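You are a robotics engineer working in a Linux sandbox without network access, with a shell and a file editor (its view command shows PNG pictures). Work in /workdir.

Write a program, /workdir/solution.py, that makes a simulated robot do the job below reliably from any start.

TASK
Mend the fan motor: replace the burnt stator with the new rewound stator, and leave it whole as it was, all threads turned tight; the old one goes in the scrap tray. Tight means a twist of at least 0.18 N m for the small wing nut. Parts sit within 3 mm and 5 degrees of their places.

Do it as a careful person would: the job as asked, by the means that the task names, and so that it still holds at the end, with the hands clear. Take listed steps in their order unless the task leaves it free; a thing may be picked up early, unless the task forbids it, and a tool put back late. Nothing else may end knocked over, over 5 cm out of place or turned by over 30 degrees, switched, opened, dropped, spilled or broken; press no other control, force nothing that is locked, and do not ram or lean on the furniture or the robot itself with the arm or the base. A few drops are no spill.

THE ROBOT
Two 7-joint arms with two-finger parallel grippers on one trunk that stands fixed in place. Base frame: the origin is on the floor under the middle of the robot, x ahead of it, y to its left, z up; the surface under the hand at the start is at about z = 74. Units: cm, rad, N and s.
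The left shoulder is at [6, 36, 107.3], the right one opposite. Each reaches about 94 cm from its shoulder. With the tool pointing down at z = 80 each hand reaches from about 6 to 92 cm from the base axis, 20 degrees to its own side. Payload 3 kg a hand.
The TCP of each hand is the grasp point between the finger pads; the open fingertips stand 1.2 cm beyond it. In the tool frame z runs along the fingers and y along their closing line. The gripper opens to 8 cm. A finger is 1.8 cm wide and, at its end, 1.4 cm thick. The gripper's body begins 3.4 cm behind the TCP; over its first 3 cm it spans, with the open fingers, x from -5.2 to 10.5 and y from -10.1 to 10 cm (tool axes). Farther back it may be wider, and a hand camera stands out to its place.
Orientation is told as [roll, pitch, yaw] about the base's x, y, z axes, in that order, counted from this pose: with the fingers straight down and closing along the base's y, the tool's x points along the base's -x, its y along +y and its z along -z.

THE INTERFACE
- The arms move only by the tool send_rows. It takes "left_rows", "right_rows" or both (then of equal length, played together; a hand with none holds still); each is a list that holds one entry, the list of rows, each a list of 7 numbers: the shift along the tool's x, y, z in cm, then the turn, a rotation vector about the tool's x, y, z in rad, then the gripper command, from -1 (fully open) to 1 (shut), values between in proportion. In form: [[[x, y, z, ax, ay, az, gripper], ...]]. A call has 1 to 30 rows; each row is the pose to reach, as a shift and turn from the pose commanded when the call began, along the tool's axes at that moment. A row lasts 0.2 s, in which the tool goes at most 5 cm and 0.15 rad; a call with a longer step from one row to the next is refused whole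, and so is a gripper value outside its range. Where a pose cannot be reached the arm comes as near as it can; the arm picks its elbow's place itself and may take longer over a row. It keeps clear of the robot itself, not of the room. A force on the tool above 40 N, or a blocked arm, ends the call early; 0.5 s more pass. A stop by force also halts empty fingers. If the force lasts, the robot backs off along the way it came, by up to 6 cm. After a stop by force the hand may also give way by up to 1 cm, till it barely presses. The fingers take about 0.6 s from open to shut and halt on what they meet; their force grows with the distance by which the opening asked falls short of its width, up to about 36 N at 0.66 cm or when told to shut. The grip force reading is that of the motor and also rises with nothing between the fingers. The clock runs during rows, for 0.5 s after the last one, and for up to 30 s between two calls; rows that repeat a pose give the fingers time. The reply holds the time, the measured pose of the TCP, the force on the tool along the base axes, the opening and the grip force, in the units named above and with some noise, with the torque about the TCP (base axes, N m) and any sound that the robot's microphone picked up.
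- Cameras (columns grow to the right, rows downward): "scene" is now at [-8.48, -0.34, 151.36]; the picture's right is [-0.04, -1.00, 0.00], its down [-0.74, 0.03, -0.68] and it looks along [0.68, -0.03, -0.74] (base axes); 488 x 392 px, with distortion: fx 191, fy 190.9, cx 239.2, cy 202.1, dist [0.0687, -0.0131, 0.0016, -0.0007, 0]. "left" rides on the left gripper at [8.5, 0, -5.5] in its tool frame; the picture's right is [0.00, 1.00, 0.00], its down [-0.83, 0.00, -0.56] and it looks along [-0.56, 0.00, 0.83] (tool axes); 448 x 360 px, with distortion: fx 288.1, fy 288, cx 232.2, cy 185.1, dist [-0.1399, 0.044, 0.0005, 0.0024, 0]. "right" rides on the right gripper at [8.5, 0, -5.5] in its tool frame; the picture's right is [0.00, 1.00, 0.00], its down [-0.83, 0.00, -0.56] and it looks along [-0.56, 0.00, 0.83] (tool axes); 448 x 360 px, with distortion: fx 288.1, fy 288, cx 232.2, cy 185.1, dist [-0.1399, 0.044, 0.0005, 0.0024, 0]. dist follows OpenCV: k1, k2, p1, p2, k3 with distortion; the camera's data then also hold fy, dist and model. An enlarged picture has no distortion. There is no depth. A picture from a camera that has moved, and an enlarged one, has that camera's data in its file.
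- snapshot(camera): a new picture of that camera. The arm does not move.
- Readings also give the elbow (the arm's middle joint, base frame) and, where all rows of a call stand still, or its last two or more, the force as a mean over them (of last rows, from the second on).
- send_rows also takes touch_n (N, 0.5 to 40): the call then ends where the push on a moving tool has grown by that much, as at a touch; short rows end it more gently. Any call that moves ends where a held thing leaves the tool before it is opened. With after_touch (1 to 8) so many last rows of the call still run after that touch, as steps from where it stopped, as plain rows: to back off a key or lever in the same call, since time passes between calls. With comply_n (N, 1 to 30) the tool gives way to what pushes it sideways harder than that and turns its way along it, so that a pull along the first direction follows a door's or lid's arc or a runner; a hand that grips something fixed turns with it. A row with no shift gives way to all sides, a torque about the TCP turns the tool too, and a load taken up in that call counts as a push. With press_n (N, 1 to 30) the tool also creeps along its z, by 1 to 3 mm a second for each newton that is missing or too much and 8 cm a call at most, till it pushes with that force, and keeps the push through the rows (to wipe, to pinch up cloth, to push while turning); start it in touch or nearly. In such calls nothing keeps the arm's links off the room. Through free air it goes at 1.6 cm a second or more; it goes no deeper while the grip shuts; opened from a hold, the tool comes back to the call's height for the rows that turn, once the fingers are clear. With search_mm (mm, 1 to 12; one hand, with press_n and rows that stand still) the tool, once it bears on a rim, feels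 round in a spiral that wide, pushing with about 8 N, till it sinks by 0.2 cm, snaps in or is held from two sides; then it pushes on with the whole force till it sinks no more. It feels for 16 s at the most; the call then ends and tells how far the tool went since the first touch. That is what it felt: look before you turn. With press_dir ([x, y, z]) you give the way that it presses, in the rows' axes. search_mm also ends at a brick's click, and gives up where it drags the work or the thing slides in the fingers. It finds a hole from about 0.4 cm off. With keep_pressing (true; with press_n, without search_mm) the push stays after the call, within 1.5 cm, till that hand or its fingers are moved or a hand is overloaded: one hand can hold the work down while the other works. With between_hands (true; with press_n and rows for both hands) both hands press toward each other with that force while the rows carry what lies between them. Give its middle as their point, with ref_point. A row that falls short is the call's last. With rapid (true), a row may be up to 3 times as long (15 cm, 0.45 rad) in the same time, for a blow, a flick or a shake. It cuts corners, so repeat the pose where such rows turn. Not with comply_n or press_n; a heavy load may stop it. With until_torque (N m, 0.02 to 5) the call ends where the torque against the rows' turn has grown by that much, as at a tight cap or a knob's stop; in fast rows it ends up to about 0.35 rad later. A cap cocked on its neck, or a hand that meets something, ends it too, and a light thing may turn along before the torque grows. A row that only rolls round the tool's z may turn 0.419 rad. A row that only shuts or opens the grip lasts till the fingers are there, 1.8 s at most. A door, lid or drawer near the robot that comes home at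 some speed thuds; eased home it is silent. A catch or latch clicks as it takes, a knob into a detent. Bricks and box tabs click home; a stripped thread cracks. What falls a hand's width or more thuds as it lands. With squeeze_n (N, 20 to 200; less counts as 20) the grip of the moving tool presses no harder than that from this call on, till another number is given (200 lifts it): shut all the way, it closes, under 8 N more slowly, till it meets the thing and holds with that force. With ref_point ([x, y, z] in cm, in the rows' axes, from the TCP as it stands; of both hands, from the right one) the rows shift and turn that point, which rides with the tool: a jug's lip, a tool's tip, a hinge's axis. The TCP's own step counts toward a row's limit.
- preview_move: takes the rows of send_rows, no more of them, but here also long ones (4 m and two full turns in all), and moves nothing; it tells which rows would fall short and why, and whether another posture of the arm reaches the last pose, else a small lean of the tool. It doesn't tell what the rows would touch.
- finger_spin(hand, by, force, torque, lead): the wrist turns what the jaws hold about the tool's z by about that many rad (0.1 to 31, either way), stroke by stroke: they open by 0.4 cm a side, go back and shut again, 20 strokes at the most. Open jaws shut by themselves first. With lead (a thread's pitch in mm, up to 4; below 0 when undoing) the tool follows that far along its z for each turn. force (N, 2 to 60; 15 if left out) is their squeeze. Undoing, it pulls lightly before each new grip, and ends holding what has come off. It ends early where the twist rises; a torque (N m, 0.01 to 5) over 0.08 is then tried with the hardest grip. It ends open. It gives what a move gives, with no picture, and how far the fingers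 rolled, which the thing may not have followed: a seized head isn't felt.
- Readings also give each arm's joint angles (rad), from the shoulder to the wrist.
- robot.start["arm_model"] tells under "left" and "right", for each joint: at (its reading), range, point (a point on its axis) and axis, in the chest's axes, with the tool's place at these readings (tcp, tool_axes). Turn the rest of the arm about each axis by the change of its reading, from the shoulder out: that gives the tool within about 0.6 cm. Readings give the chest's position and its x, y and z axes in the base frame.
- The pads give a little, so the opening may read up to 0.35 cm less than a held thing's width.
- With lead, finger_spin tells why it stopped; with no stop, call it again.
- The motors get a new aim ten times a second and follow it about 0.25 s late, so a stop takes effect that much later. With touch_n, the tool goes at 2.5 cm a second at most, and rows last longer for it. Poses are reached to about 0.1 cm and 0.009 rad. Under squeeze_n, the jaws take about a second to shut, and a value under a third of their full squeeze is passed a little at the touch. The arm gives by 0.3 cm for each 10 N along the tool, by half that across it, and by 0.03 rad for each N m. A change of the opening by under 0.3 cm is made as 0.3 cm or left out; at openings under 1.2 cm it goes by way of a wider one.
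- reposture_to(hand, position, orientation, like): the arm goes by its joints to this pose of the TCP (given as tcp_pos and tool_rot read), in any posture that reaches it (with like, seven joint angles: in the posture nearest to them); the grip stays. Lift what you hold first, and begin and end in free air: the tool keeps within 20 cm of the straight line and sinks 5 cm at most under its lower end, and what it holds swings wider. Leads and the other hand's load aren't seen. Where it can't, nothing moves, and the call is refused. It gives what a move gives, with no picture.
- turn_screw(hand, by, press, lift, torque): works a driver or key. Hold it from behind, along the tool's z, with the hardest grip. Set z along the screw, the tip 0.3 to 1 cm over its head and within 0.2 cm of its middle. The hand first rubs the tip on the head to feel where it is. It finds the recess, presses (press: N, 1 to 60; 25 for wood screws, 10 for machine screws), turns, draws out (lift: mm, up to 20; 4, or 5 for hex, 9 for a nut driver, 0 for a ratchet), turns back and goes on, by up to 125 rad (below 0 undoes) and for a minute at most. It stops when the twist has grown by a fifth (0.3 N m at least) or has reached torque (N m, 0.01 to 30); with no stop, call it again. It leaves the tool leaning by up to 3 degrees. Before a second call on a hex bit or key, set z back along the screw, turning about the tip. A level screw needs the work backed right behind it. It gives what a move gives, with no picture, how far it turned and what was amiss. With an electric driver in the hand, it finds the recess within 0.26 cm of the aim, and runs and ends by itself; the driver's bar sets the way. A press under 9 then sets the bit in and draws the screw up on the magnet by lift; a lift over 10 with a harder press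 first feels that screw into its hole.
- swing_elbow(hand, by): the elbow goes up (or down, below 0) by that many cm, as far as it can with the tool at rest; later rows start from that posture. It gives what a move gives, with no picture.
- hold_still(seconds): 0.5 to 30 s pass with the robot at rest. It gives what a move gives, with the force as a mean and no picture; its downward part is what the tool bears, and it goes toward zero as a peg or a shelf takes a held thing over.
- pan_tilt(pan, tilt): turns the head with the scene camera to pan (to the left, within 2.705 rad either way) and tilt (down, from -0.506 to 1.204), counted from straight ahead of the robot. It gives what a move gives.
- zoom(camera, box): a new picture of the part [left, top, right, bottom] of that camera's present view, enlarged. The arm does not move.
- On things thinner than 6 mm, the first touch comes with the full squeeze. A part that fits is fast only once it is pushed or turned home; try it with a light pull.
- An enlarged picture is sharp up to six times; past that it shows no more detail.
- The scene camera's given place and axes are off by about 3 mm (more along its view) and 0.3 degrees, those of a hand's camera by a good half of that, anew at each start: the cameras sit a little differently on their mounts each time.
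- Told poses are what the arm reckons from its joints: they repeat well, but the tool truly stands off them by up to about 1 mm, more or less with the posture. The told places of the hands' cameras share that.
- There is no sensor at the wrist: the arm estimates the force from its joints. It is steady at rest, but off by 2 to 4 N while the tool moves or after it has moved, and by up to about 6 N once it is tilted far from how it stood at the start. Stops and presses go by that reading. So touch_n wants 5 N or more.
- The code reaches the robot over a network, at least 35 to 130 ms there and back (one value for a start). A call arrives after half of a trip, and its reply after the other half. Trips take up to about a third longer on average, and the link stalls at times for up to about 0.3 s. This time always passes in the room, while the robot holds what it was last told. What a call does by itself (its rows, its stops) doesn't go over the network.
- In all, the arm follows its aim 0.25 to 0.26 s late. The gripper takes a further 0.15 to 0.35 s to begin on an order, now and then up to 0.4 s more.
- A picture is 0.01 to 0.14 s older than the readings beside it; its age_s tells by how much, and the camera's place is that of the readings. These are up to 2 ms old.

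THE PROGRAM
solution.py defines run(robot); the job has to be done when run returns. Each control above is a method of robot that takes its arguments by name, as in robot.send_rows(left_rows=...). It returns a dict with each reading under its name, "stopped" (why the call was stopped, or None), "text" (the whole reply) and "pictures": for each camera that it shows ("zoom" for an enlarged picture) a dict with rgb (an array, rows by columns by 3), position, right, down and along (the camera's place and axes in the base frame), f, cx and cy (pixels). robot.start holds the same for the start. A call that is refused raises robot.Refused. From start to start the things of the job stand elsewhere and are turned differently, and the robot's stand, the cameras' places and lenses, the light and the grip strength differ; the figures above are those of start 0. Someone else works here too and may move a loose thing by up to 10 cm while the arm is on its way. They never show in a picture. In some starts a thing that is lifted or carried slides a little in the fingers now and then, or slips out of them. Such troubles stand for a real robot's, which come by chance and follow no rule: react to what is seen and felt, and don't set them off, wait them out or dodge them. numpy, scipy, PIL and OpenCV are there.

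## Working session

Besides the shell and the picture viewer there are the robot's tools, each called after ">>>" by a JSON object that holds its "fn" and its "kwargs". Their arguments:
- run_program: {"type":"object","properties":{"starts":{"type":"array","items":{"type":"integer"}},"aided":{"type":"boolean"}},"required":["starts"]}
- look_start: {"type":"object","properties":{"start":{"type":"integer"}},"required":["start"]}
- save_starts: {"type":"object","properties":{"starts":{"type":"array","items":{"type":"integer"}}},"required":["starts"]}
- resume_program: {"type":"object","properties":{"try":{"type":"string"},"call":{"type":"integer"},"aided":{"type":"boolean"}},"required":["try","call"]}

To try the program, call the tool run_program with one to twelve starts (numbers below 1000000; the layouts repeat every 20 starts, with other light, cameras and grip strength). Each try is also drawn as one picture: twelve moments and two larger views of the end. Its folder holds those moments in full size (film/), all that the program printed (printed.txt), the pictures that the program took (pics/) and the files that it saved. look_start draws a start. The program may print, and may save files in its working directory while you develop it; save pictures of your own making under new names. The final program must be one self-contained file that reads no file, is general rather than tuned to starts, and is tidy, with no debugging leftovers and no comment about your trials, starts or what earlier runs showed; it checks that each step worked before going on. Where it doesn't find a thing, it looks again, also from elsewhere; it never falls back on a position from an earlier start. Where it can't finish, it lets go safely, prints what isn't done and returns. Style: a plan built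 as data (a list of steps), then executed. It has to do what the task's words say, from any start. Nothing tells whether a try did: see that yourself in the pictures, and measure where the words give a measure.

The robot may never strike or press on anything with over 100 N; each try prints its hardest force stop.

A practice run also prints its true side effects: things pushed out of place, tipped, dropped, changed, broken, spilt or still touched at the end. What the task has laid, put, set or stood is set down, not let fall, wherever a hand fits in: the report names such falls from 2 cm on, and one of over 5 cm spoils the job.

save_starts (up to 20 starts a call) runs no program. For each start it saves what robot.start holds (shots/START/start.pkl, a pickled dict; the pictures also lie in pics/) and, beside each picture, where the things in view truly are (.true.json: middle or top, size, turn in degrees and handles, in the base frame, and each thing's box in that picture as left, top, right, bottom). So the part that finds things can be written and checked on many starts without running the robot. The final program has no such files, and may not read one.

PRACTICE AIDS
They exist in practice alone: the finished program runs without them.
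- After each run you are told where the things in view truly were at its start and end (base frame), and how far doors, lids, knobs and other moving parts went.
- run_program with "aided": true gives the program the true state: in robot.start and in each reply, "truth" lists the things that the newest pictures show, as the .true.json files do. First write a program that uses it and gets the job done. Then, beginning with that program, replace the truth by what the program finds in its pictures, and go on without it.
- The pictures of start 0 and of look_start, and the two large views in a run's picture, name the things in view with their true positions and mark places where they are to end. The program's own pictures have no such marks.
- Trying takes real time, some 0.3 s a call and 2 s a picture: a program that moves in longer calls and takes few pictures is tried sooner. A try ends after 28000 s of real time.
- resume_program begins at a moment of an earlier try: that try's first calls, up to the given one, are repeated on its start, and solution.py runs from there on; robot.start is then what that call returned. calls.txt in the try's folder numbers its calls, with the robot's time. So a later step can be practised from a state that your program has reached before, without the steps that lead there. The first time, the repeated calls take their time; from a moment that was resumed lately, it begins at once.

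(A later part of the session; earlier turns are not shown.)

```bash
cd /workdir && wc -l src/*.py dev/*.py dev/*.sh && cat src/a_core.py
```

```text
  249 src/a_core.py
   63 src/b_shapes.py
  621 src/d_job.py
  151 src/x_truth.py
  301 dev/aided1.py
  117 dev/base.py
    8 dev/exp_head.py
   87 dev/fake.py
   18 dev/grid.py
   15 dev/mont.py
    5 dev/resume.py
    7 dev/build.sh
    3 dev/lg.sh
 1645 total
"""Mend the fan motor: strip it, swap the burnt stator for the rewound one, and build it up again.

Lengths are in cm and angles in rad. Poses are in the robot's base frame unless said otherwise.
"""
import cv2
import numpy as np
from scipy.spatial.transform import Rotation

DEG = np.pi / 180
FINGERS_DOWN = np.diag([-1.0, 1.0, -1.0])


class Trouble(Exception):
    """A step did not work out and may be tried again."""


# ---------------------------------------------------------------- geometry

def vec(*values):
    return np.array(values, float)


def up(height):
    return vec(0, 0, height)


def level(point):
    return point * vec(1, 1, 0)


def toward(angle):
    return vec(np.cos(angle), np.sin(angle), 0)


def wrap(angle, middle=0.0, period=2 * np.pi):
    """The angle, shifted by whole periods to lie nearest to middle."""
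    return (angle - middle + period / 2) % period + middle - period / 2


def spin(rotvec):
    return Rotation.from_rotvec(rotvec).as_matrix()


def rotvec(matrix):
    return Rotation.from_matrix(matrix).as_rotvec()


def norm(vector):
    return np.linalg.norm(vector, axis=-1)


def first(option):
    return option[0]


class Pose:
    def __init__(self, p=(0, 0, 0), R=np.eye(3)):
        self.p, self.R = vec(*p), R

    def __matmul__(self, other):
        if isinstance(other, Pose):
            return Pose(self @ other.p, self.R @ other.R)
        return other @ self.R.T + self.p

    def inv(self):
        return Pose(-self.R.T @ self.p, self.R.T)

    def moved(self, shift):
        return Pose(self.p + shift, self.R)

    def turned(self, angle, pivot=None):
        """Turned about the vertical through the pivot."""
        pivot = self.p if pivot is None else pivot
        return Pose(pivot + spin(up(angle)) @ (self.p - pivot), spin(up(angle)) @ self.R)

    def blend(self, other, share):
        return Pose(self.p + share * (other.p - self.p), spin(share * rotvec(other.R @ self.R.T)) @ self.R)

    def gap(self, other):
        return norm(other.p - self.p), norm(rotvec(other.R @ self.R.T))

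    @property
    def yaw(self):
        return np.arctan2(-self.R[0, 1], self.R[1, 1])

    @property
    def tilt(self):
        return np.arccos(np.clip(self.R[2, 2], -1, 1))


def upright(p, yaw=0.0):
    return Pose(p, spin(up(yaw)))


def hand_pose(p, yaw=0.0, lean=0.0):
    """A tool pose with a level closing line. A lean above 0 brings the camera over the fingertips."""
    return Pose(p, spin(up(yaw)) @ FINGERS_DOWN @ spin((0, lean, 0)))


def box_points(low, high, spacing=0.5):
    """Points on the faces of a box."""
    axes = [np.linspace(a, b, int(abs(b - a) / spacing) + 2) for a, b in zip(low, high)]
    points = np.stack(np.meshgrid(*axes), -1).reshape(-1, 3)
    return points[(np.isclose(points, low) | np.isclose(points, high)).any(1)]


# ---------------------------------------------------------------- the arms

HAND_BODY = np.vstack([
    box_points((-1.9, -10.1, -5.0), (1.9, 10.1, -3.4)),
    box_points((-2.4, -10.3, -7.5), (2.4, 10.3, -5.0)),
    box_points((-3.2, -10.4, -12.0), (3.2, 10.4, -7.5), 1.0),
    box_points((-5.2, -1.8, -8.2), (-2.0, 1.8, -4.5)),
    box_points((7.2, -1.8, -8.2), (10.5, 1.8, -4.8)),
    box_points((2.0, -1.0, -9.5), (7.2, 1.0, -6.5)),
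    box_points((-4.4, -4.4, -24.0), (4.4, 4.4, -10.7), 1.0)])
FINGER = np.vstack([box_points((-0.9, 0, -0.6), (0.9, 1.4, 0.3)), box_points((-1.0, 0.3, -3.4), (1.0, 2.4, -1.2))])


def hand_points(opening):
    """The hand's surface in the tool frame, without the very tips, which are meant to come close."""
    finger = FINGER + (0, opening / 2, 0)
    return np.vstack([HAND_BODY, finger, finger * (1, -1, 1)])


class Link:
    """The robot, with its newest readings."""

    def __init__(self, robot):
        self.robot, self.readings = robot, robot.start

    def call(self, name, **arguments):
        try:
            reply = getattr(self.robot, name)(**arguments)
        except self.robot.Refused as refusal:
            raise Trouble(f'{name} was refused: {refusal}')
        if 'left_tcp_pos' in reply:
            self.readings = reply
        return reply


class Arm:
    def __init__(self, link, side):
        self.link, self.side = link, side
        self.sign = 1 if side == 'left' else -1
        self.shoulder = vec(6, 36 * self.sign, 107.3)
        self.home = hand_pose((40, 40 * self.sign, 104))
        self.opening = 8.0
        self.load = None
        self.hold = None

    def read(self, name):
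        return self.link.readings[f'{self.side}_{name}']

    @property
    def pose(self):
        return Pose(self.read('tcp_pos'), Rotation.from_euler('xyz', self.read('tool_rot')).as_matrix() @ FINGERS_DOWN)

    @property
    def width(self):
        return self.read('grip_width')

    @property
    def force(self):
        return vec(*self.read('wrist_force'))

    @property
    def twist(self):
        return self.read('ft_torque')[2]

    def yaw_of(self, pose):
        """The pose's yaw, counted the way round that the wrist can go."""
        return wrap(pose.yaw, -50 * DEG * self.sign)

    def route(self, start, goal, spacing=1.0, turn=5 * DEG):
        """Poses on the straight line from start to goal that keep the wrist within its range."""
        yaws = self.yaw_of(start), self.yaw_of(goal)
        start, goal = start.turned(-yaws[0]), goal.turned(-yaws[1])
        far, bent = start.gap(goal)
        count = int(max(far / spacing, (bent + abs(yaws[1] - yaws[0])) / turn)) + 1
        return [start.blend(goal, s).turned(yaws[0] + s * (yaws[1] - yaws[0])) for s in np.linspace(0, 1, count + 1)]

    def rows(self, poses):
        here, rows, turn = self.pose.inv(), [], np.zeros(3)
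        for step in (here @ pose for pose in poses):
            short = rotvec(step.R)
            long = short * (1 - 2 * np.pi / max(norm(short), 1e-9))
            turn = short if norm(short - turn) <= norm(long - turn) else long
            rows.append([float(x) for x in (*step.p, *turn, 1 - self.opening / 4)])
        return {f'{self.side}_rows': [rows]}

    def reaches(self, goals):
        """Whether the arm can go through these poses, one after the other."""
        poses = [self.pose]
        for goal in goals:
            poses += self.route(poses[-1], goal, 40, 70 * DEG)[1:]
        return 'every row is in reach' in self.link.call('preview_move', **self.rows(poses[1:31]))['text']

    def send(self, poses, **options):
        """One call of send_rows. Tells whether it ended at the touch or twist that was asked for."""
        stop = self.link.call('send_rows', **self.rows(poses), **options)['stopped']
        if self.load and abs(self.width - self.load.shape.grip_width) > 0.45:
            raise Trouble(f'the {self.load.name} left the fingers')
        if stop and not ('as was asked' in stop or 'search_mm' in options or 'until_torque' in options):
            raise Trouble(f'the {self.side} arm stopped: {stop[:100]}')
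        return bool(stop)

    def follow(self, poses, step=4.0, turn=0.13, **options):
        """Goes through the poses, in rows no longer than step. Tells whether a touch ended it."""
        rows, last = [], self.pose
        for pose in poses:
            far, bent = last.gap(pose)
            count = int(max(far / step, bent / turn)) + 1
            rows += [last.blend(pose, (k + 1) / count) for k in range(count)]
            last = pose
        while rows:
            count = next((k for k, row in enumerate(rows) if k == 30 or self.pose.gap(row)[1] > 2.5), len(rows))
            batch, rows = rows[:count], rows[count:]
            if self.send(batch, **options):
                return True
            far, bent = self.pose.gap(batch[-1])
            if far > 1.2 or bent > 4 * DEG:
                raise Trouble(f'the {self.side} arm fell short by {far:.1f} cm and {bent / DEG:.0f} degrees')
        return False

    def go(self, pose, step=4.0, **options):
        return self.follow([pose], step, **options)

    def shift(self, by, step=2.0, **options):
        return self.go(self.pose.moved(by), step, **options)

    def settle(self, pose, within=0.04):
        """Works off what friction in the joints has left of a move."""
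        for _ in range(4):
            far, bent = self.pose.gap(pose)
            if far < within and bent < 0.3 * DEG:
                return
            self.go(pose, 1.0)

    def set_fingers(self, opening):
        self.opening = opening
        self.send([self.pose])

    def press(self, newtons, rows=6, **options):
        """Pushes straight down with that force."""
        down = [float(x) for x in self.pose.R.T @ up(-1)]
        self.send([self.pose] * rows, press_n=newtons, press_dir=down, **options)
```

```bash
cd /workdir && cat src/b_shapes.py && cat src/x_truth.py
```

```text
# ---------------------------------------------------------------- the things

STUD_ANGLES = (0.0, 120 * DEG, 240 * DEG)
STUD_RADIUS = 8.0
STUD_TOP = 9.8
SHAFT_TOP = 11.7
CORE_TOP = 3.5
CAN = vec(3.1, 0, 0)
NUT_SEAT, NUT_FREE, PITCH, THREAD = 8.5, 9.1, 0.1, 6.0
LEAN = 45 * DEG


class Shape:
    def __init__(self, columns, size, grip=None, grip_width=0.0, opening=0.0, grip_yaws=None, lean=0.0, seat=0.0, entry=0.0):
        self.columns, self.size, self.grip, self.grip_width, self.opening = columns, size, grip, grip_width, opening
        self.grip_yaws, self.lean, self.seat, self.entry = grip_yaws, lean, seat, entry


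def studs(radius, top):
    return [(*(STUD_RADIUS * toward(angle))[:2], radius, top) for angle in STUD_ANGLES]


SHAPES = {
    'housing': Shape([(0, 0, 9.0, 5.2), (0, 0, 6.9, 6.6), (0, 11, 2.2, 2.5), (0, -11, 2.2, 2.5), *studs(0.3, STUD_TOP)], 10.0),
    'stator': Shape([(0, 0, 5.2, CORE_TOP), (0, 0, 0.75, SHAFT_TOP)], 7.5, vec(0, 0, 10.2), 1.5, 4.0, seat=3.0, entry=6.8),
    'bearing': Shape([(0, 0, 1.75, 1.1)], 2.4, vec(0, 0, 1.58), 3.4, 5.2, lean=LEAN, seat=7.2, entry=14.7),
    'ring': Shape([(0, 0, 1.5, 0.7)], 2.2, vec(0, 0, 1.58), 2.9, 4.8, lean=LEAN, seat=8.3, entry=14.7),
    'cover': Shape([(0, 0, 7.2, 3.5), (0, 0, 2.3, 5.0), *studs(1.0, 3.3)], 9.5, vec(0, 0, 4.95), 4.55, 6.5, lean=LEAN, seat=5.2, entry=11.2),
    'capacitor': Shape([(0, 0, 1.2, 1.3), (3.1, 0, 1.45, 5.2)], 4.5, CAN + up(3.4), 2.7, 4.6, (0.0,), seat=10.2, entry=14.7),
    'nut': Shape([(0, 0, 1.7, 1.8)], 2.3, vec(0, 0, 2.0), 3.3, 4.6, (90 * DEG, -90 * DEG), seat=NUT_FREE, entry=STUD_TOP),
    'tray': Shape([(x, y, 2.0, 3.0) for x in np.arange(-6, 7, 2) for y in np.arange(-6.5, 7, 1.85) if max(abs(x), abs(y)) > 5.9], 13.0),
    'block': Shape([(x, y, 2.5, 2.6) for x in (-3, 0, 3) for y in (-3, 0, 3)], 8.0),
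    'leaflet': Shape([(x + 1.5, y, 1.5, min(2 * x + 1.5, 26.5)) for x in range(18) for y in range(-20, 21)], 25.0),
}


class Thing:
    def __init__(self, name, kind, pose, mounted=False):
        self.name, self.kind, self.shape, self.pose, self.mounted = name, kind, SHAPES[kind], pose, mounted

    def underside(self):
        """Points all over the thing's footprint, in its own frame."""
        turn = np.array([toward(a) for a in np.arange(0, 2 * np.pi, 0.15)])
        return np.vstack([(x, y, 0) + r * turn for x, y, radius, _ in self.shape.columns for r in np.arange(radius, 0, -0.6)])


class Terrain:
    """The heights of everything on the bench, each thing grown sideways by a margin."""
    CELL, LOW, CELLS = 0.2, vec(-10, -100), (650, 1000)

    def __init__(self, things, table, margin):
        self.height = np.full(self.CELLS, table, np.float32)
        columns = [(thing.pose @ vec(x, y, top), radius) for thing in things for x, y, radius, top in thing.shape.columns]
        for top, radius in sorted(columns, key=lambda column: column[0][2]):
            row, column = np.round((top[:2] - self.LOW) / self.CELL).astype(int)
            cv2.circle(self.height, (int(column), int(row)), round((radius + margin) / self.CELL), float(max(top[2], table)), -1)

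    def overlap(self, points):
        """How far the points would have to rise to be above it all."""
        cells = np.clip(np.round((points[:, :2] - self.LOW) / self.CELL).astype(int), 0, np.array(self.CELLS) - 1)
        return float((self.height[cells[:, 0], cells[:, 1]] - points[:, 2]).max())


# ---- development only: perception from the truth, recording pictures
import pickle
NAMES={'housing':'motor housing','capacitor':'clip-on capacitor','cover':'top cover','thrust ring':'thrust ring','bearing':'upper bearing','burnt stator':'burnt stator','rewound stator':'rewound stator','tray':'scrap tray','block':'stator rest block','leaflet':'motor leaflet'}
LOOKS=[]; SEEN={}
def project(pic, P):
    P = np.atleast_2d(np.asarray(P, float)) - pic['position']
    x = P @ pic['right'] / (P @ pic['along']); y = P @ pic['down'] / (P @ pic['along'])
    if pic.get('dist') is not None:
        k1, k2, p1, p2, k3 = pic['dist']; r2 = x*x+y*y
        f = 1 + k1*r2 + k2*r2**2 + k3*r2**3
        x, y = x*f + 2*p1*x*y + p2*(r2+2*x*x), y*f + p1*(r2+2*y*y) + 2*p2*x*y
    return np.stack([pic['cx'] + pic['f']*x, pic['cy'] + pic.get('fy', pic['f'])*y], -1)
def true_pose(truth,thing):
    c=[t for t in truth if t['name']==NAMES.get(thing.name,'small wing nut')]
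    if not c: return None,None
    t=min(c,key=lambda t:norm(vec(*t['centre'])-thing.pose.p))
    p=vec(*t['centre']); yaw=(t['yaw']+90)*DEG
    h={'housing':6.0,'stator':5.85,'bearing':.55,'ring':.35,'cover':2.5,'capacitor':2.6,'nut':.9,'tray':1.5,'block':1.3,'leaflet':13.3}[thing.kind]
    p[2]=(p[2]+np.mean(t['foot_top_z']))/2-h
    if thing.kind=='cover': p-=0.93*toward(yaw)
    if thing.kind=='capacitor': yaw-=np.pi/2; p-=1.72*toward(yaw)
    if thing.kind=='nut': yaw=wrap(yaw-np.pi/2,thing.pose.yaw,np.pi)
    if thing.kind=='leaflet': p-=9.65*toward(yaw)
    return upright(p,yaw),t
class Eyes:
    def __init__(s,link,arms):
        s.link=link; s.mount={}; s.arms=arms
        for a in arms:
            pic=link.readings['pictures'][a.side]
            s.mount[a.side]=(a.pose.inv()@Pose(pic['position'],np.array([pic['right'],pic['down'],pic['along']]).T),pic)
    def zoom(s,a,P,rad,tag,thing=None,things=()):
        m,pic=s.mount[a.side]; M=a.pose@m
        cam=dict(pic,position=M.p,right=M.R[:,0],down=M.R[:,1],along=M.R[:,2])
        u,v=project(cam,P)[0]; H,W=pic['rgb'].shape[:2]
        h=np.clip(pic['f']*rad/norm(P-M.p),H/12,H/2); k=h*W/H
        u=np.clip(u,k,W-k); v=np.clip(v,h,H-h)
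        rep=s.link.call('zoom',camera=a.side,box=[float(b) for b in (u-k,v-h,u+k,v+h)])
        LOOKS.append(dict(tag=tag,hand=a.side,pic=rep['pictures']['zoom'],p=a.pose.p,R=a.pose.R,width=a.width,truth=rep.get('truth'),clock=s.link.readings['clock'],name=thing and thing.name,things={t.name:(t.kind,t.pose.p,t.pose.R,t.mounted) for t in things}))
        for t in rep['truth']:
            if 'nut' in t['name']: continue
            o=SEEN.get(t['name']); SEEN[t['name']]=t
            if o and norm(vec(*o.get('centre',o.get('top')))-t.get('centre',t.get('top')))>0.6 and (not thing or NAMES.get(thing.name)!=t['name']): print('   MOVED',s.link.readings['clock'],t['name'],o.get('centre'),'->',t.get('centre'),t.get('tilt'))
        return rep['truth']
    def calibrate(s,a):
        for y in (-4.9,4.9): s.zoom(a,a.pose@vec(0.9,y,-0.2),2.2,'finger')
    def on_bench(s,p,r): return p[0]-r>s.edge
    def measure(s,a,thing,things,held=False,spun=False,sliding=False):
        mid={'housing':6,'stator':5,'cover':3.5,'capacitor':2,'tray':1}.get(thing.kind,0.7)
        T=s.zoom(a,thing.pose@(up(mid)+(CAN/2.5 if thing.kind=='capacitor' else 0)),thing.shape.size,'held' if held else 'sliding' if sliding else 'look',thing,things)
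        if thing.kind=='stator' and not held: s.zoom(a,thing.pose@up(SHAFT_TOP),1.6,'shaft',thing,things)
        pose,t=true_pose(T,thing)
        if pose is None: print('   unseen',thing.name); return None
        d=pose.p-thing.pose.p
        print(f"   see {s.link.readings['clock']} {a.side[0]} {'held ' if held else ''}{thing.name} {np.round(pose.p,2)} yaw {pose.yaw/DEG:.0f} tilt {t['tilt']} d={np.round(d,2)} w={a.width} F={a.force}")
        if t['tilt']>25 or norm(d)>3: return None
        return pose
    def stud(s,a,job,nut):
        T=s.zoom(a,job.place_of(nut).p+up(1.0),2.3,'stud',job.housing,job.things.values())
        pose,t=true_pose(T,job.housing)
        if pose: job.housing.pose=pose
    def search(s,job,thing):
        for a in s.arms: job.rest(a)
        rep=s.link.call('snapshot',camera='scene'); LOOKS.append(dict(tag='search',pic=rep['pictures']['scene'],truth=rep['truth']))
        a=s.arms[int(thing.pose.p[1]<0)]
        job.travel(a,hand_pose(level(thing.pose.p)+up(97),a.sign*90*DEG,34*DEG),8)
        T=s.zoom(a,level(thing.pose.p)+up(74),30,'search',thing,job.things.values())
        others=[t.pose.p for t in job.things.values() if t is not thing and t.kind=='nut']
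        T=[t for t in rep['truth']+T if 'nut' not in t['name'] or all(norm(o-t['centre'])>1.5 for o in others)]
        pose,t=true_pose(T,thing); print('   FOUND',t)
        if pose is None: return False
        s.zoom(a,vec(*t['centre']),thing.shape.size*1.3,'found',thing,job.things.values())
        if t['tilt']>25: raise SystemError('tipped')
        thing.pose=pose; thing.mounted=norm(level(pose.p-job.place_of(thing).p))<0.5 if thing.name in job.places else False
        return True
    def survey(s,job):
        T0=s.link.robot.start['truth']
        for a in s.arms: a.go(a.pose.moved(up(max(0,102-a.pose.p[2])))); job.rest(a)
        rep=s.link.call('snapshot',camera='scene'); LOOKS.append(dict(tag='scene',pic=rep['pictures']['scene'],truth=rep['truth']))
        T=T0+rep['truth']
        for t in T: SEEN[t['name']]=t
        def add(name,kind,T,pose=None,mounted=False):
            th=Thing(name,kind,pose or Pose(),mounted)
            if pose is None: th.pose=true_pose(T,th)[0]
            if th.pose is not None: job.things[name]=th
        for n,k in (('housing','housing'),('tray','tray'),('block','block'),('leaflet','leaflet'),('rewound stator','stator')): add(n,k,T)
        H=job.housing.pose; s.edge=H.p[0]-23.5
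        pic=rep['pictures']['scene']; uv=project(pic,[H.p+vec(x,y,0) for x in(-25,25) for y in (-45,45)])
        lo,hi=uv.min(0),uv.max(0); c=(lo+hi)/2; k=max((hi-lo)[0]/2,(hi-lo)[1]/2*488/392); box=[max(c[0]-k,0),max(c[1]-k*392/488,0),min(c[0]+k,488),min(c[1]+k*392/488,392)]
        rep=s.link.call('zoom',camera='scene',box=[float(b) for b in box]); LOOKS.append(dict(tag='scenezoom',pic=rep['pictures']['zoom'],truth=rep['truth']))
        add('cover','cover',T,H@upright(up(5.2)),True); add('capacitor','capacitor',T,H@upright(up(10.2),240*DEG),True)
        add('burnt stator','stator',T,H@upright(up(3)),True); add('bearing','bearing',T,H@upright(up(7.2)),True); add('thrust ring','ring',T,H@upright(up(8.3)),True)
        for n,a in zip(('first','second','third'),STUD_ANGLES): add(n+' nut','nut',T,H@upright(8*toward(a)+up(8.5),90*DEG),True)
        a=s.arms[0]
        job.travel(a,hand_pose(H.p+vec(0,2,24),90*DEG,LEAN))
        s.zoom(a,H.p+up(8),11,'survey',job.housing,job.things.values())
        s.zoom(a,H.p+up(8),30,'survey',job.housing,job.things.values())
_send=Arm.send
def send(self,poses,**o):
    try: return _send(self,poses,**o)
    finally:
        r=self.link.readings
        if o or r['stopped']: print(f"      {r['clock']} {self.side[0]} {list(o.items())[:1]} p={self.pose.p} yaw={self.pose.yaw/DEG:.1f} F={self.force} Tz={self.read('ft_torque')[2]} w={self.width}",(r['stopped'] or '')[:110])
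Arm.send=send
_call=Link.call; NC=[0]
def call(self,name,**k):
    NC[0]+=1; r=_call(self,name,**k)
    if name=='preview_move' and 'every row' not in r['text']: print('      PREVIEW',r['text'][:150])
    return r
Link.call=call
_wrench=Job.wrench
TW=[]
def twist(self):
    r=self.link.readings; n=[t for t in r.get('truth',[]) if 'nut' in t['name'] and norm(self.pose.p-t['centre'])<4]
    TW.append(f"{self.pose.yaw/DEG:.0f}/{(n[0]['yaw']+90) if n else np.nan:.0f}:{self.read('ft_torque')[2]:.2f}"+(f"w{self.width}" if 0.6<self.width<4 else ''))
    return self.read('ft_torque')[2]
Arm.twist=property(twist)
def wrench(self,*a):
    try: return _wrench(self,*a)
    finally:
        c=[(t['name'][:9],t['centre'],t['yaw'],t['tilt']) for t in self.link.readings.get('truth',[]) if t['name'] in('top cover',)]
        print('   WRENCH',a[0],round(self.turns[a[0]],2),' '.join(TW),c); TW.clear()
Job.wrench=wrench
_choose=Job.choose
def choose(self,thing,targets,ways=None):
    a,h,t=_choose(self,thing,targets,ways)
    print(f"   choose {thing.name} {a.side} yaw {(thing.pose@h).yaw/DEG:.0f} -> {np.round(t.p-level(self.housing.pose.p),1)} yaw {(t@h).yaw/DEG:.0f}")
    return a,h,t
Job.choose=choose
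STATE=None
def state(job): return dict(things={n:(t.kind,t.pose.p,t.pose.R,t.mounted) for n,t in job.things.items()},places={n:(p.p,p.R) for n,p in job.places.items()},job={k:(dict(v) if isinstance(v,dict) else v) for k,v in vars(job).items() if k in('turns','table')},eyes=pickle.dumps({k:v for k,v in vars(job.eyes).items() if k in('edge',)}),opening=[a.opening for a in job.arms],calls=NC[0])
def run(robot):
    STATES={}; SEEN.clear(); begin=0
    if STATE and 'left' not in robot.start.get('pictures',{}) or STATE and 'right' not in robot.start['pictures']:
        robot.start['pictures']={h:robot.snapshot(camera=h)['pictures'][h] for h in('left','right','scene')}
    job=Job(robot)
    if STATE:
        begin=STATE['step']; job.things={n:Thing(n,k,Pose(p,R),m) for n,(k,p,R,m) in STATE['things'].items()}; job.places={n:Pose(*v) for n,v in STATE['places'].items()}
        vars(job).update(STATE['job']); vars(job.eyes).update(pickle.loads(STATE['eyes']))
        for a,o in zip(job.arms,STATE['opening']): a.opening=o
    try:
        for number,step in list(enumerate(PLAN))[begin:]:
            STATES[number]=dict(state(job),step=number)
            if not attempt(job,step): print('Not done: '+title(step)); break
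            print(f"done: {number} {title(step)} t={job.link.readings['clock']} calls={NC[0]}")
    except SystemError as e: print('ABORT',e)
    finally: pickle.dump(dict(looks=LOOKS,start=robot.start),open('looks.pkl','wb')); pickle.dump(STATES,open('states.pkl','wb'))
import builtins
_LOG=open('log.txt','w')
def print(*a):
    builtins.print(*a,file=_LOG,flush=True)
    if str(a[0]).startswith(('Not done','ABORT')): builtins.print(str(a)[:100])
```

```bash
cd /workdir && sed -n 1,420p src/d_job.py
```

```text
# ---------------------------------------------------------------- the work

MARGINS = (2.0, 1.2, 0.6, 0.25)
NUTS = ('third nut', 'first nut', 'second nut')
SWING = 95 * DEG


class Job:
    def __init__(self, robot):
        self.link = Link(robot)
        self.arms = [Arm(self.link, 'left'), Arm(self.link, 'right')]
        self.eyes = Eyes(self.link, self.arms)
        self.things = {}
        self.places = {}
        self.table = 74.0
        self.turns = {}

    # ---- where things are

    @property
    def housing(self):
        return self.things['housing']

    def terrain(self, margin, without=()):
        loads = [arm.load for arm in self.arms]
        return Terrain([t for t in self.things.values() if t not in without and t not in loads], self.table - 1, margin)

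    def place_of(self, thing):
        """Where the thing belongs in the motor."""
        return self.housing.pose @ self.places[thing.name]

    def measure(self, arm, thing, **options):
        """Finds the thing anew with that hand's camera."""
        pose = self.eyes.measure(arm, thing, list(self.things.values()), **options)
        if pose is None:
            return False
        if thing is self.housing:
            for other in self.things.values():
                if other.mounted:
                    other.pose = pose @ thing.pose.inv() @ other.pose
        thing.pose = pose
        return True

    def measure_load(self, arm):
        """Sees how the thing sits in the fingers."""
        arm.load.pose = arm.pose @ arm.hold.inv()
        if not self.measure(arm, arm.load, held=True):
            raise Trouble(f'the {arm.load.name} is not seen in the fingers')
        arm.hold = arm.load.pose.inv() @ arm.pose

    # ---- moving about

    def other(self, arm):
        return self.arms[arm is self.arms[0]]

    def travel(self, arm, goal, opening=None):
        """Goes to the goal, no higher over the things than it has to."""
        if goal is not arm.home:
            self.rest(self.other(arm))
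        points = hand_points(max(arm.width, opening or 0))
        if arm.load:
            points = np.vstack([points, arm.hold.inv() @ arm.load.underside()])
        terrain = self.terrain(1.2)
        route = arm.route(arm.pose, goal)
        need = np.array([pose.p[2] + terrain.overlap(pose @ points) + 1.2 for pose in route])
        apart = abs(np.arange(len(route))[:, None] - np.arange(len(route)))
        heights = (need - 0.8 * np.maximum(apart - 4, 0)).max(1)
        route = [pose.moved(up(max(height - pose.p[2], 0))) for pose, height in zip(route, heights)]
        if route[0].p[2] > arm.pose.p[2] + 0.3:
            arm.go(route[0], 2.5)
        if opening is not None:
            arm.opening = opening
        arm.follow(route[2:-1:2] + route[-1:], 3.5)
        if route[-1].p[2] > goal.p[2] + 0.1:
            arm.go(goal, 1.5)

    def rest(self, arm):
        far, bent = arm.pose.gap(arm.home)
        if far > 3 or bent > 0.2:
            self.travel(arm, arm.home)

    def reaches(self, arm, poses):
        self.rest(self.other(arm))
        return arm.reaches(poses)

    def effort(self, arm, pose):
        """How awkward the pose is for the arm."""
        leaning = pose.R[2, 2] > -0.87 and pose.R[2, 0] > 0
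        yaw = arm.yaw_of(pose) * arm.sign / DEG
        awkward = abs(yaw - 90) / 45 if leaning else abs(yaw + 30) / 135
        stretch = norm(level(pose.p - arm.shoulder))
        if awkward > 1.01 or stretch > 80 or pose.p[1] * arm.sign < -28:
            return np.inf
        return awkward ** 2 + stretch / 30

    def grips(self, thing):
        """Ways to hold the thing: tool poses in its own frame."""
        shape = thing.shape
        yaws = shape.grip_yaws or np.arange(0, 360, 10) * DEG - thing.pose.yaw
        return [hand_pose(shape.grip, yaw, shape.lean) for yaw in yaws]

    def choose(self, thing, targets, ways=None):
        """An arm, a hold and one of the targets, with room for the hand at both ends."""
        hand, body = hand_points(thing.shape.opening), thing.underside() + up(0.6)
        terrains = [self.terrain(margin, [thing]) for margin in MARGINS]

        def crowding(points):
            return next((0.3 * k * k for k, terrain in enumerate(terrains) if terrain.overlap(points) < -0.2), np.inf)

        options, best = [], []
        targets = [(cost + (crowding(target @ body) if target.p[2] < self.table + 0.2 else 0), target) for cost, target in targets]
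        for arm, hold in ways or [(arm, hold) for arm in self.arms for hold in self.grips(thing)]:
            start = 0 if arm.load else self.effort(arm, thing.pose @ hold) + crowding(thing.pose @ hold @ hand)
            if start < np.inf:
                options += [(start + cost + self.effort(arm, target @ hold), arm, hold, target) for cost, target in targets]
        for cost, arm, hold, target in sorted(options, key=first):
            if cost >= (best[-1][0] if len(best) == 40 else np.inf):
                break
            best = sorted(best + [(cost + crowding(target @ hold @ hand), arm, hold, target)], key=first)[:40]
        for cost, arm, hold, target in best[:3] + best[3::4]:
            source, goal = thing.pose @ hold, target @ hold
            if cost < np.inf and self.reaches(arm, [source.moved(up(8)), source, source.moved(up(8)), goal.moved(up(8)), goal]):
                return arm, hold, target
        raise Trouble(f'no hand has room to move the {thing.name}')

    def spots(self, thing):
        """Places on the mat before the motor, with their costs."""
        middle, spots = self.housing.pose.p, []
        radius = max(np.hypot(x, y) + r for x, y, r, _ in thing.shape.columns)
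        for x in np.arange(-21, -12.5, 2):
            for y in np.arange(-40, 41, 2.5):
                point = vec(middle[0] + x, middle[1] + y, self.table)
                if self.eyes.on_bench(point, radius + (0.5 if radius > 6 else 4)):
                    cost = norm(level(point - thing.pose.p)) / 15
                    spots += [(cost + abs(turn) / 3, upright(point, thing.pose.yaw + turn)) for turn in np.arange(-90, 91, 30) * DEG]
        return spots

    def seats(self, thing):
        """The thing's place in the motor, in each of the turns that it may have there."""
        place = self.place_of(thing)
        turns = [0.0] if thing.kind in ('cover', 'capacitor') else np.arange(-180, 180, 15) * DEG
        return [(0.0, place.turned(turn)) for turn in turns]

    # ---- taking and setting down

    def find(self, thing):
        """Looks for a thing that is not where it was."""
        if not self.eyes.search(self, thing):
            raise Trouble(f'the {thing.name} is not to be seen')

    def look_down_on(self, arm, thing, hold):
        """Hovers over the hold and measures the thing from there."""
        before = thing.pose
        self.travel(arm, (thing.pose @ hold).moved(up(self.hover(thing))), thing.shape.opening)
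        if not self.measure(arm, thing):
            self.find(thing)
        far, bent = before.gap(thing.pose)
        return far < 1.2 and abs(thing.pose.tilt - before.tilt) < 6 * DEG and (bent < 15 * DEG or not thing.shape.grip_yaws)

    def hover(self, thing):
        if thing.mounted and thing.shape.lean:
            return self.housing.pose.p[2] + 18.5 - thing.pose.p[2] - thing.shape.grip[2]
        return {'nut': 4.5, 'cover': 9.0}.get(thing.kind, 6.5)

    def approach(self, thing, targets):
        """Brings a hand over the thing, ready to take it to one of the targets."""
        for _ in range(4):
            arm, hold, target = self.choose(thing, targets(thing))
            if self.look_down_on(arm, thing, hold):
                return arm, hold, target
        raise Trouble(f'the {thing.name} is not where it was seen')

    def grasp(self, arm, thing, hold):
        pose = thing.pose @ hold
        if thing.pose.tilt < 6 * DEG:
            pose = hand_pose(pose.p, pose.yaw, thing.shape.lean)
        arm.go(pose.moved(up(2.2)), 1.5)
        if arm.go(pose.moved(up(0.25)), 0.5, touch_n=12):
            raise Trouble(f'the fingers met something at the {thing.name}')
        arm.settle(pose, 0.07)
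        arm.set_fingers(0)
        if abs(arm.width - thing.shape.grip_width) > 0.3:
            raise Trouble(f'the fingers missed the {thing.name}')
        arm.load, arm.hold = thing, thing.pose.inv() @ arm.pose

    def lift(self, arm):
        """Draws the load straight up, off whatever it sits on."""
        thing = arm.load
        clear = self.housing.pose.p[2] + thing.shape.entry + 0.8 - thing.pose.p[2] if thing.mounted else 3.0
        start = arm.pose
        arm.go(start.moved(up(0.8)), 0.3)
        arm.go(start.moved(up(max(clear, 1.5))), 1.2)
        thing.mounted = False
        self.measure_load(arm)

    def release(self, arm):
        thing, opening = arm.load, arm.load.shape.opening
        thing.pose, arm.load = arm.pose @ arm.hold.inv(), None
        arm.set_fingers(opening)
        arm.shift(up(self.hover(thing)))
        return self.measure(arm, thing)

    def set_down(self, arm, target):
        thing = arm.load
        self.travel(arm, (target @ arm.hold).moved(up(1.5)))
        self.measure_load(arm)
        goal = target @ arm.hold
        goal = goal.moved(up(max(self.table + 1.45 - goal.p[2], 0)))
        arm.go(goal.moved(up(0.8)), 0.7)
        for newtons in (6, 9):
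            arm.go(goal.moved(up(-0.6)), 0.2, touch_n=newtons)
            if arm.pose.p[2] < goal.p[2] + 0.35:
                return self.release(arm) or self.find(thing)
        raise Trouble(f'the {thing.name} met something above the mat')

    def lay_aside(self, arm):
        _, _, target = self.choose(arm.load, self.spots(arm.load), [(arm, arm.hold)])
        self.set_down(arm, target)

    # ---- steps of stripping the motor

    def survey(self):
        for arm in self.arms:
            self.eyes.calibrate(arm)
        self.eyes.survey(self)
        for thing in self.things.values():
            if thing.mounted:
                self.places[thing.name] = self.housing.pose.inv() @ thing.pose
        self.places['rewound stator'] = self.places['burnt stator']

    def take_off(self, name):
        thing = self.things[name]
        arm, hold, _ = self.approach(thing, self.spots)
        self.grasp(arm, thing, hold)
        self.lift(arm)
        self.lay_aside(arm)

    def nut_hand(self, nut):
        """An arm, and the yaw at which its fingers close along the rim of the cover at that stud."""
        place = self.place_of(nut)
        outward = np.arctan2(*(place.p - self.housing.pose.p)[1::-1])
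        options = []
        for arm in self.arms:
            for middle in (outward, outward + np.pi):
                poses = [self.wrench_pose(place, middle + turn) for turn in (0, -SWING, SWING)]
                efforts = [self.effort(arm, pose) for pose in poses]
                if max(efforts) < np.inf:
                    options.append((efforts[0] / 4 + norm(level(place.p - arm.shoulder)) / 10, arm, middle, poses))
        for _, arm, middle, poses in sorted(options, key=first):
            if self.reaches(arm, poses):
                return arm, middle
        raise Trouble(f'no hand can work the {nut.name}')

    def see_nut(self, arm, nut, yaw):
        """Measures a nut on its stud, and tells how high it sits."""
        place = self.place_of(nut)
        self.travel(arm, hand_pose(place.p + up(6.2), yaw), nut.shape.opening)
        if not self.measure(arm, nut, spun=True):
            raise Trouble(f'the {nut.name} is not seen on its stud')
        return nut.pose.p[2] - self.housing.pose.p[2]

    def crank(self, arm, nut, middle, angle):
        """Runs the nut along its thread, with the shut fingers circling the stud behind a wing."""
        way, stud = np.sign(angle), nut.pose.p
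        wing = wrap(nut.pose.yaw, 0, np.pi)
        start, end = wing - way * 90 * DEG, wing + angle - way * 60 * DEG
        yaw = wrap(end, middle, np.pi)
        yaw = middle + np.clip(yaw - middle, -62 * DEG, 62 * DEG)
        circle = []
        for phase in np.linspace(start, end, int(abs(end - start) / (30 * DEG)) + 2):
            radii = np.linspace(1, 3.2, 111)
            beyond = np.maximum(radii[:, None] * abs(toward(phase - yaw))[:2] - (0.9, 1.4), 0)
            radius = radii[np.argmax(norm(beyond) >= 1.0)]
            rise = NUT_SEAT + PITCH * np.clip(self.turns[nut.name] + (phase - start) / (2 * np.pi), 0, THREAD)
            circle.append(hand_pose(level(stud) + radius * toward(phase) + up(self.housing.pose.p[2] + rise + 2.05), yaw))
        arm.opening = 0
        arm.go(circle[0].moved(up(4.5)))
        arm.go(circle[0], 1.2)
        self.turns[nut.name] = min(self.turns[nut.name] + angle / (2 * np.pi), THREAD)
        arm.follow(circle[1:] + [circle[-1], circle[-1].moved(up(2))])
        nut.pose = upright(level(stud) + up(circle[-1].p[2] - 2.05), wing + angle)

    def wrench_pose(self, nut_pose, yaw):
        """The fingers flat on the wings, with the hand leaning outward so that it swings over the shaft."""
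        outward = level(nut_pose.p - self.housing.pose.p)
        lean = spin(8 * DEG * np.cross(up(1), outward / norm(outward)))
        return Pose(nut_pose.p + up(1.3), lean) @ hand_pose(up(0.85), yaw)

    def wrench(self, name, angle, step, limit=np.inf):
        """Turns the nut in steps, by that angle or till the twist reaches the limit. Tells whether it did reach it."""
        nut, way = self.things[name], np.sign(angle)
        arm, middle = self.nut_hand(nut)
        self.see_nut(arm, nut, middle - way * 55 * DEG)
        idle, twists, rest = [], [], abs(angle)
        while rest > 0:
            yaw = wrap(nut.pose.yaw, middle - way * (SWING - 90 * DEG), np.pi)
            grip = self.wrench_pose(nut.pose, yaw)
            if not idle:
                for turn in (24, 16, 8, 0):
                    arm.follow(arm.route(arm.pose, self.wrench_pose(nut.pose, yaw + way * turn * DEG).moved(up(2 + turn / 16)), 4, 8 * DEG)[1:])
                    idle.append(arm.twist)
            arm.follow(arm.route(arm.pose, grip, 0.8, 8 * DEG)[1:])
            arm.settle(grip, 0.07)
            arm.set_fingers(0)
            if not 0.15 < arm.width < 1.0:
                raise Trouble(f'the fingers do not lie flat on the {name}')
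            stroke = min(rest, SWING - way * (yaw - middle))
            for turn in np.linspace(0, stroke, int(np.ceil(stroke / step - 0.01)) + 1)[1:]:
                pose = self.wrench_pose(nut.pose, yaw + way * turn)
                arm.follow(arm.route(arm.pose, pose, 1, 8 * DEG)[1:] + [pose])
                twists.append(-way * (arm.twist - np.mean(idle)))
                tight = twists[-1] > limit + 0.25 or sum(twists[-3:]) > 3 * limit
                if tight:
                    break
            nut.pose = upright(nut.pose.p, yaw + way * turn)
            self.turns[name] += way * turn / (2 * np.pi)
            arm.set_fingers(nut.shape.opening)
            rest = 0 if tight else rest - stroke
        arm.shift(up(2.5))
        return tight

    def slacken(self, name):
        self.turns.setdefault(name, 0.0)
        self.wrench(name, 120 * DEG, 60 * DEG)

    def unscrew(self, name):
        nut = self.things[name]
        if not nut.mounted:
            return self.take_off(name)
        arm, middle = self.nut_hand(nut)
        self.see_nut(arm, nut, middle - 25 * DEG)
        for _ in range(3):
            turns = max(np.ceil(THREAD - self.turns[name]), 1)
            self.crank(arm, nut, middle, 2 * np.pi * turns + (middle + 100 * DEG - nut.pose.yaw) % np.pi)
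            height = self.see_nut(arm, nut, middle + 10 * DEG)
            yaw = wrap(nut.pose.yaw + 90 * DEG, middle, np.pi)
            if height > NUT_FREE - 0.2 and abs(yaw - middle) < 60 * DEG:
                self.grasp(arm, nut, nut.pose.inv() @ hand_pose(nut.pose @ nut.shape.grip, yaw))
                self.lift(arm)
                return self.lay_aside(arm)
        raise Trouble(f'the {name} does not come up its stud')

    def pulling_hands(self, bearing):
        """The arm and the pose that pull the bearing, and the pose in which the other arm holds the stator down."""
        stator = self.things['burnt stator']
        terrain = self.terrain(0.6, [bearing, stator, self.housing])
        for arm in self.arms:
            yaw = self.housing.pose.yaw + arm.sign * 90 * DEG
            pull = hand_pose(bearing.pose.p + up(1.05), yaw, LEAN)
            push = hand_pose(stator.pose.p + up(CORE_TOP + 1.5) - 4.25 * toward(yaw), yaw, -40 * DEG)
            room = terrain.overlap(np.vstack([pull @ hand_points(bearing.shape.opening), push @ hand_points(0)])) < 0
            if room and self.reaches(arm, [pull.moved(up(8)), pull]) and self.reaches(self.other(arm), [push.moved(up(8)), push]):
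                return arm, pull, push
        raise Trouble('there is no room for both hands at the bearing')

    def pull_off(self, name):
        """Twists the bearing up the shaft while the other hand holds the stator down."""
        bearing = self.things[name]
        if not bearing.mounted:
            return self.take_off(name)
        arm, pull, push = self.pulling_hands(bearing)
        helper, away = self.other(arm), up(0.8) - toward(pull.yaw)
        self.travel(helper, push.moved(12 * away + up(4)), 0)
        helper.home, home = helper.pose, helper.home
        try:
            before = bearing.pose.p
            self.look_down_on(arm, bearing, bearing.pose.inv() @ pull)
            pull, push = pull.moved(bearing.pose.p - before), push.moved(level(bearing.pose.p - before))
            arm.go(pull.moved(up(2.5)), 1.5)
            helper.follow([push.moved(4 * away + up(0.8)), push.moved(up(0.8))], 1.5)
            helper.go(push.moved(up(-0.8)), 0.3, touch_n=6)
            self.grasp(arm, bearing, bearing.pose.inv() @ pull)
            helper.press(8)
            self.twist_up(arm, helper, bearing)
        finally:
            helper.home = home
            helper.follow([helper.pose.moved(up(0.8)), helper.pose.moved(12 * away + up(1.5))], 2.0)
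        self.lay_aside(arm)

    def twist_up(self, arm, helper, bearing):
        top, axis, yaw = self.housing.pose.p[2] + bearing.shape.entry, level(arm.pose.p), arm.pose.yaw
        for _ in range(20):
            start = hand_pose(axis + up(arm.pose.p[2]), yaw, LEAN)
            rise = 0.05 if bearing.pose.p[2] < top - 0.3 else 0.1
            arm.load = None
            try:
                arm.send([start.moved(up(rise * k)).turned(8.2 * DEG * np.sin(k * np.pi / 2)) for k in range(1, 25)])
            except Trouble:
                helper.press(8)
            held = abs(arm.width - bearing.shape.grip_width) < 0.3
            bearing.pose = upright((arm.pose @ arm.hold.inv()).p, bearing.pose.yaw)
            if not self.measure(arm, bearing, sliding=True):
                raise Trouble('the bearing is not seen on the shaft')
            arm.hold = bearing.pose.inv() @ arm.pose
            if held and bearing.pose.p[2] > top + 0.2:
                arm.load, bearing.mounted = bearing, False
                return
            if not held or arm.hold.p[2] > 1.55:
                arm.set_fingers(bearing.shape.opening)
                axis = level(bearing.pose.p)
                arm.settle(hand_pose(axis + up(bearing.pose.p[2] + 1.05), yaw, LEAN), 0.1)
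                arm.set_fingers(0)
                arm.hold = bearing.pose.inv() @ arm.pose
        raise Trouble('the bearing does not come off')

    def scrap(self, name):
        stator, tray = self.things[name], self.things['tray']

        def in_tray(_):
            return [(0.0, upright(tray.pose.p + up(0.4), turn * DEG)) for turn in range(0, 360, 15)]

        arm, hold, target = self.choose(stator, in_tray(stator))
        self.travel(arm, (target @ hold).moved(up(11)))
        if not self.measure(arm, tray):
            self.find(tray)
        arm, hold, target = self.approach(stator, in_tray)
        self.grasp(arm, stator, hold)
        self.lift(arm)
        self.set_down(arm, target)
        if not self.measure(arm, tray) or norm(level(stator.pose.p - tray.pose.p)) > 4.5:
```

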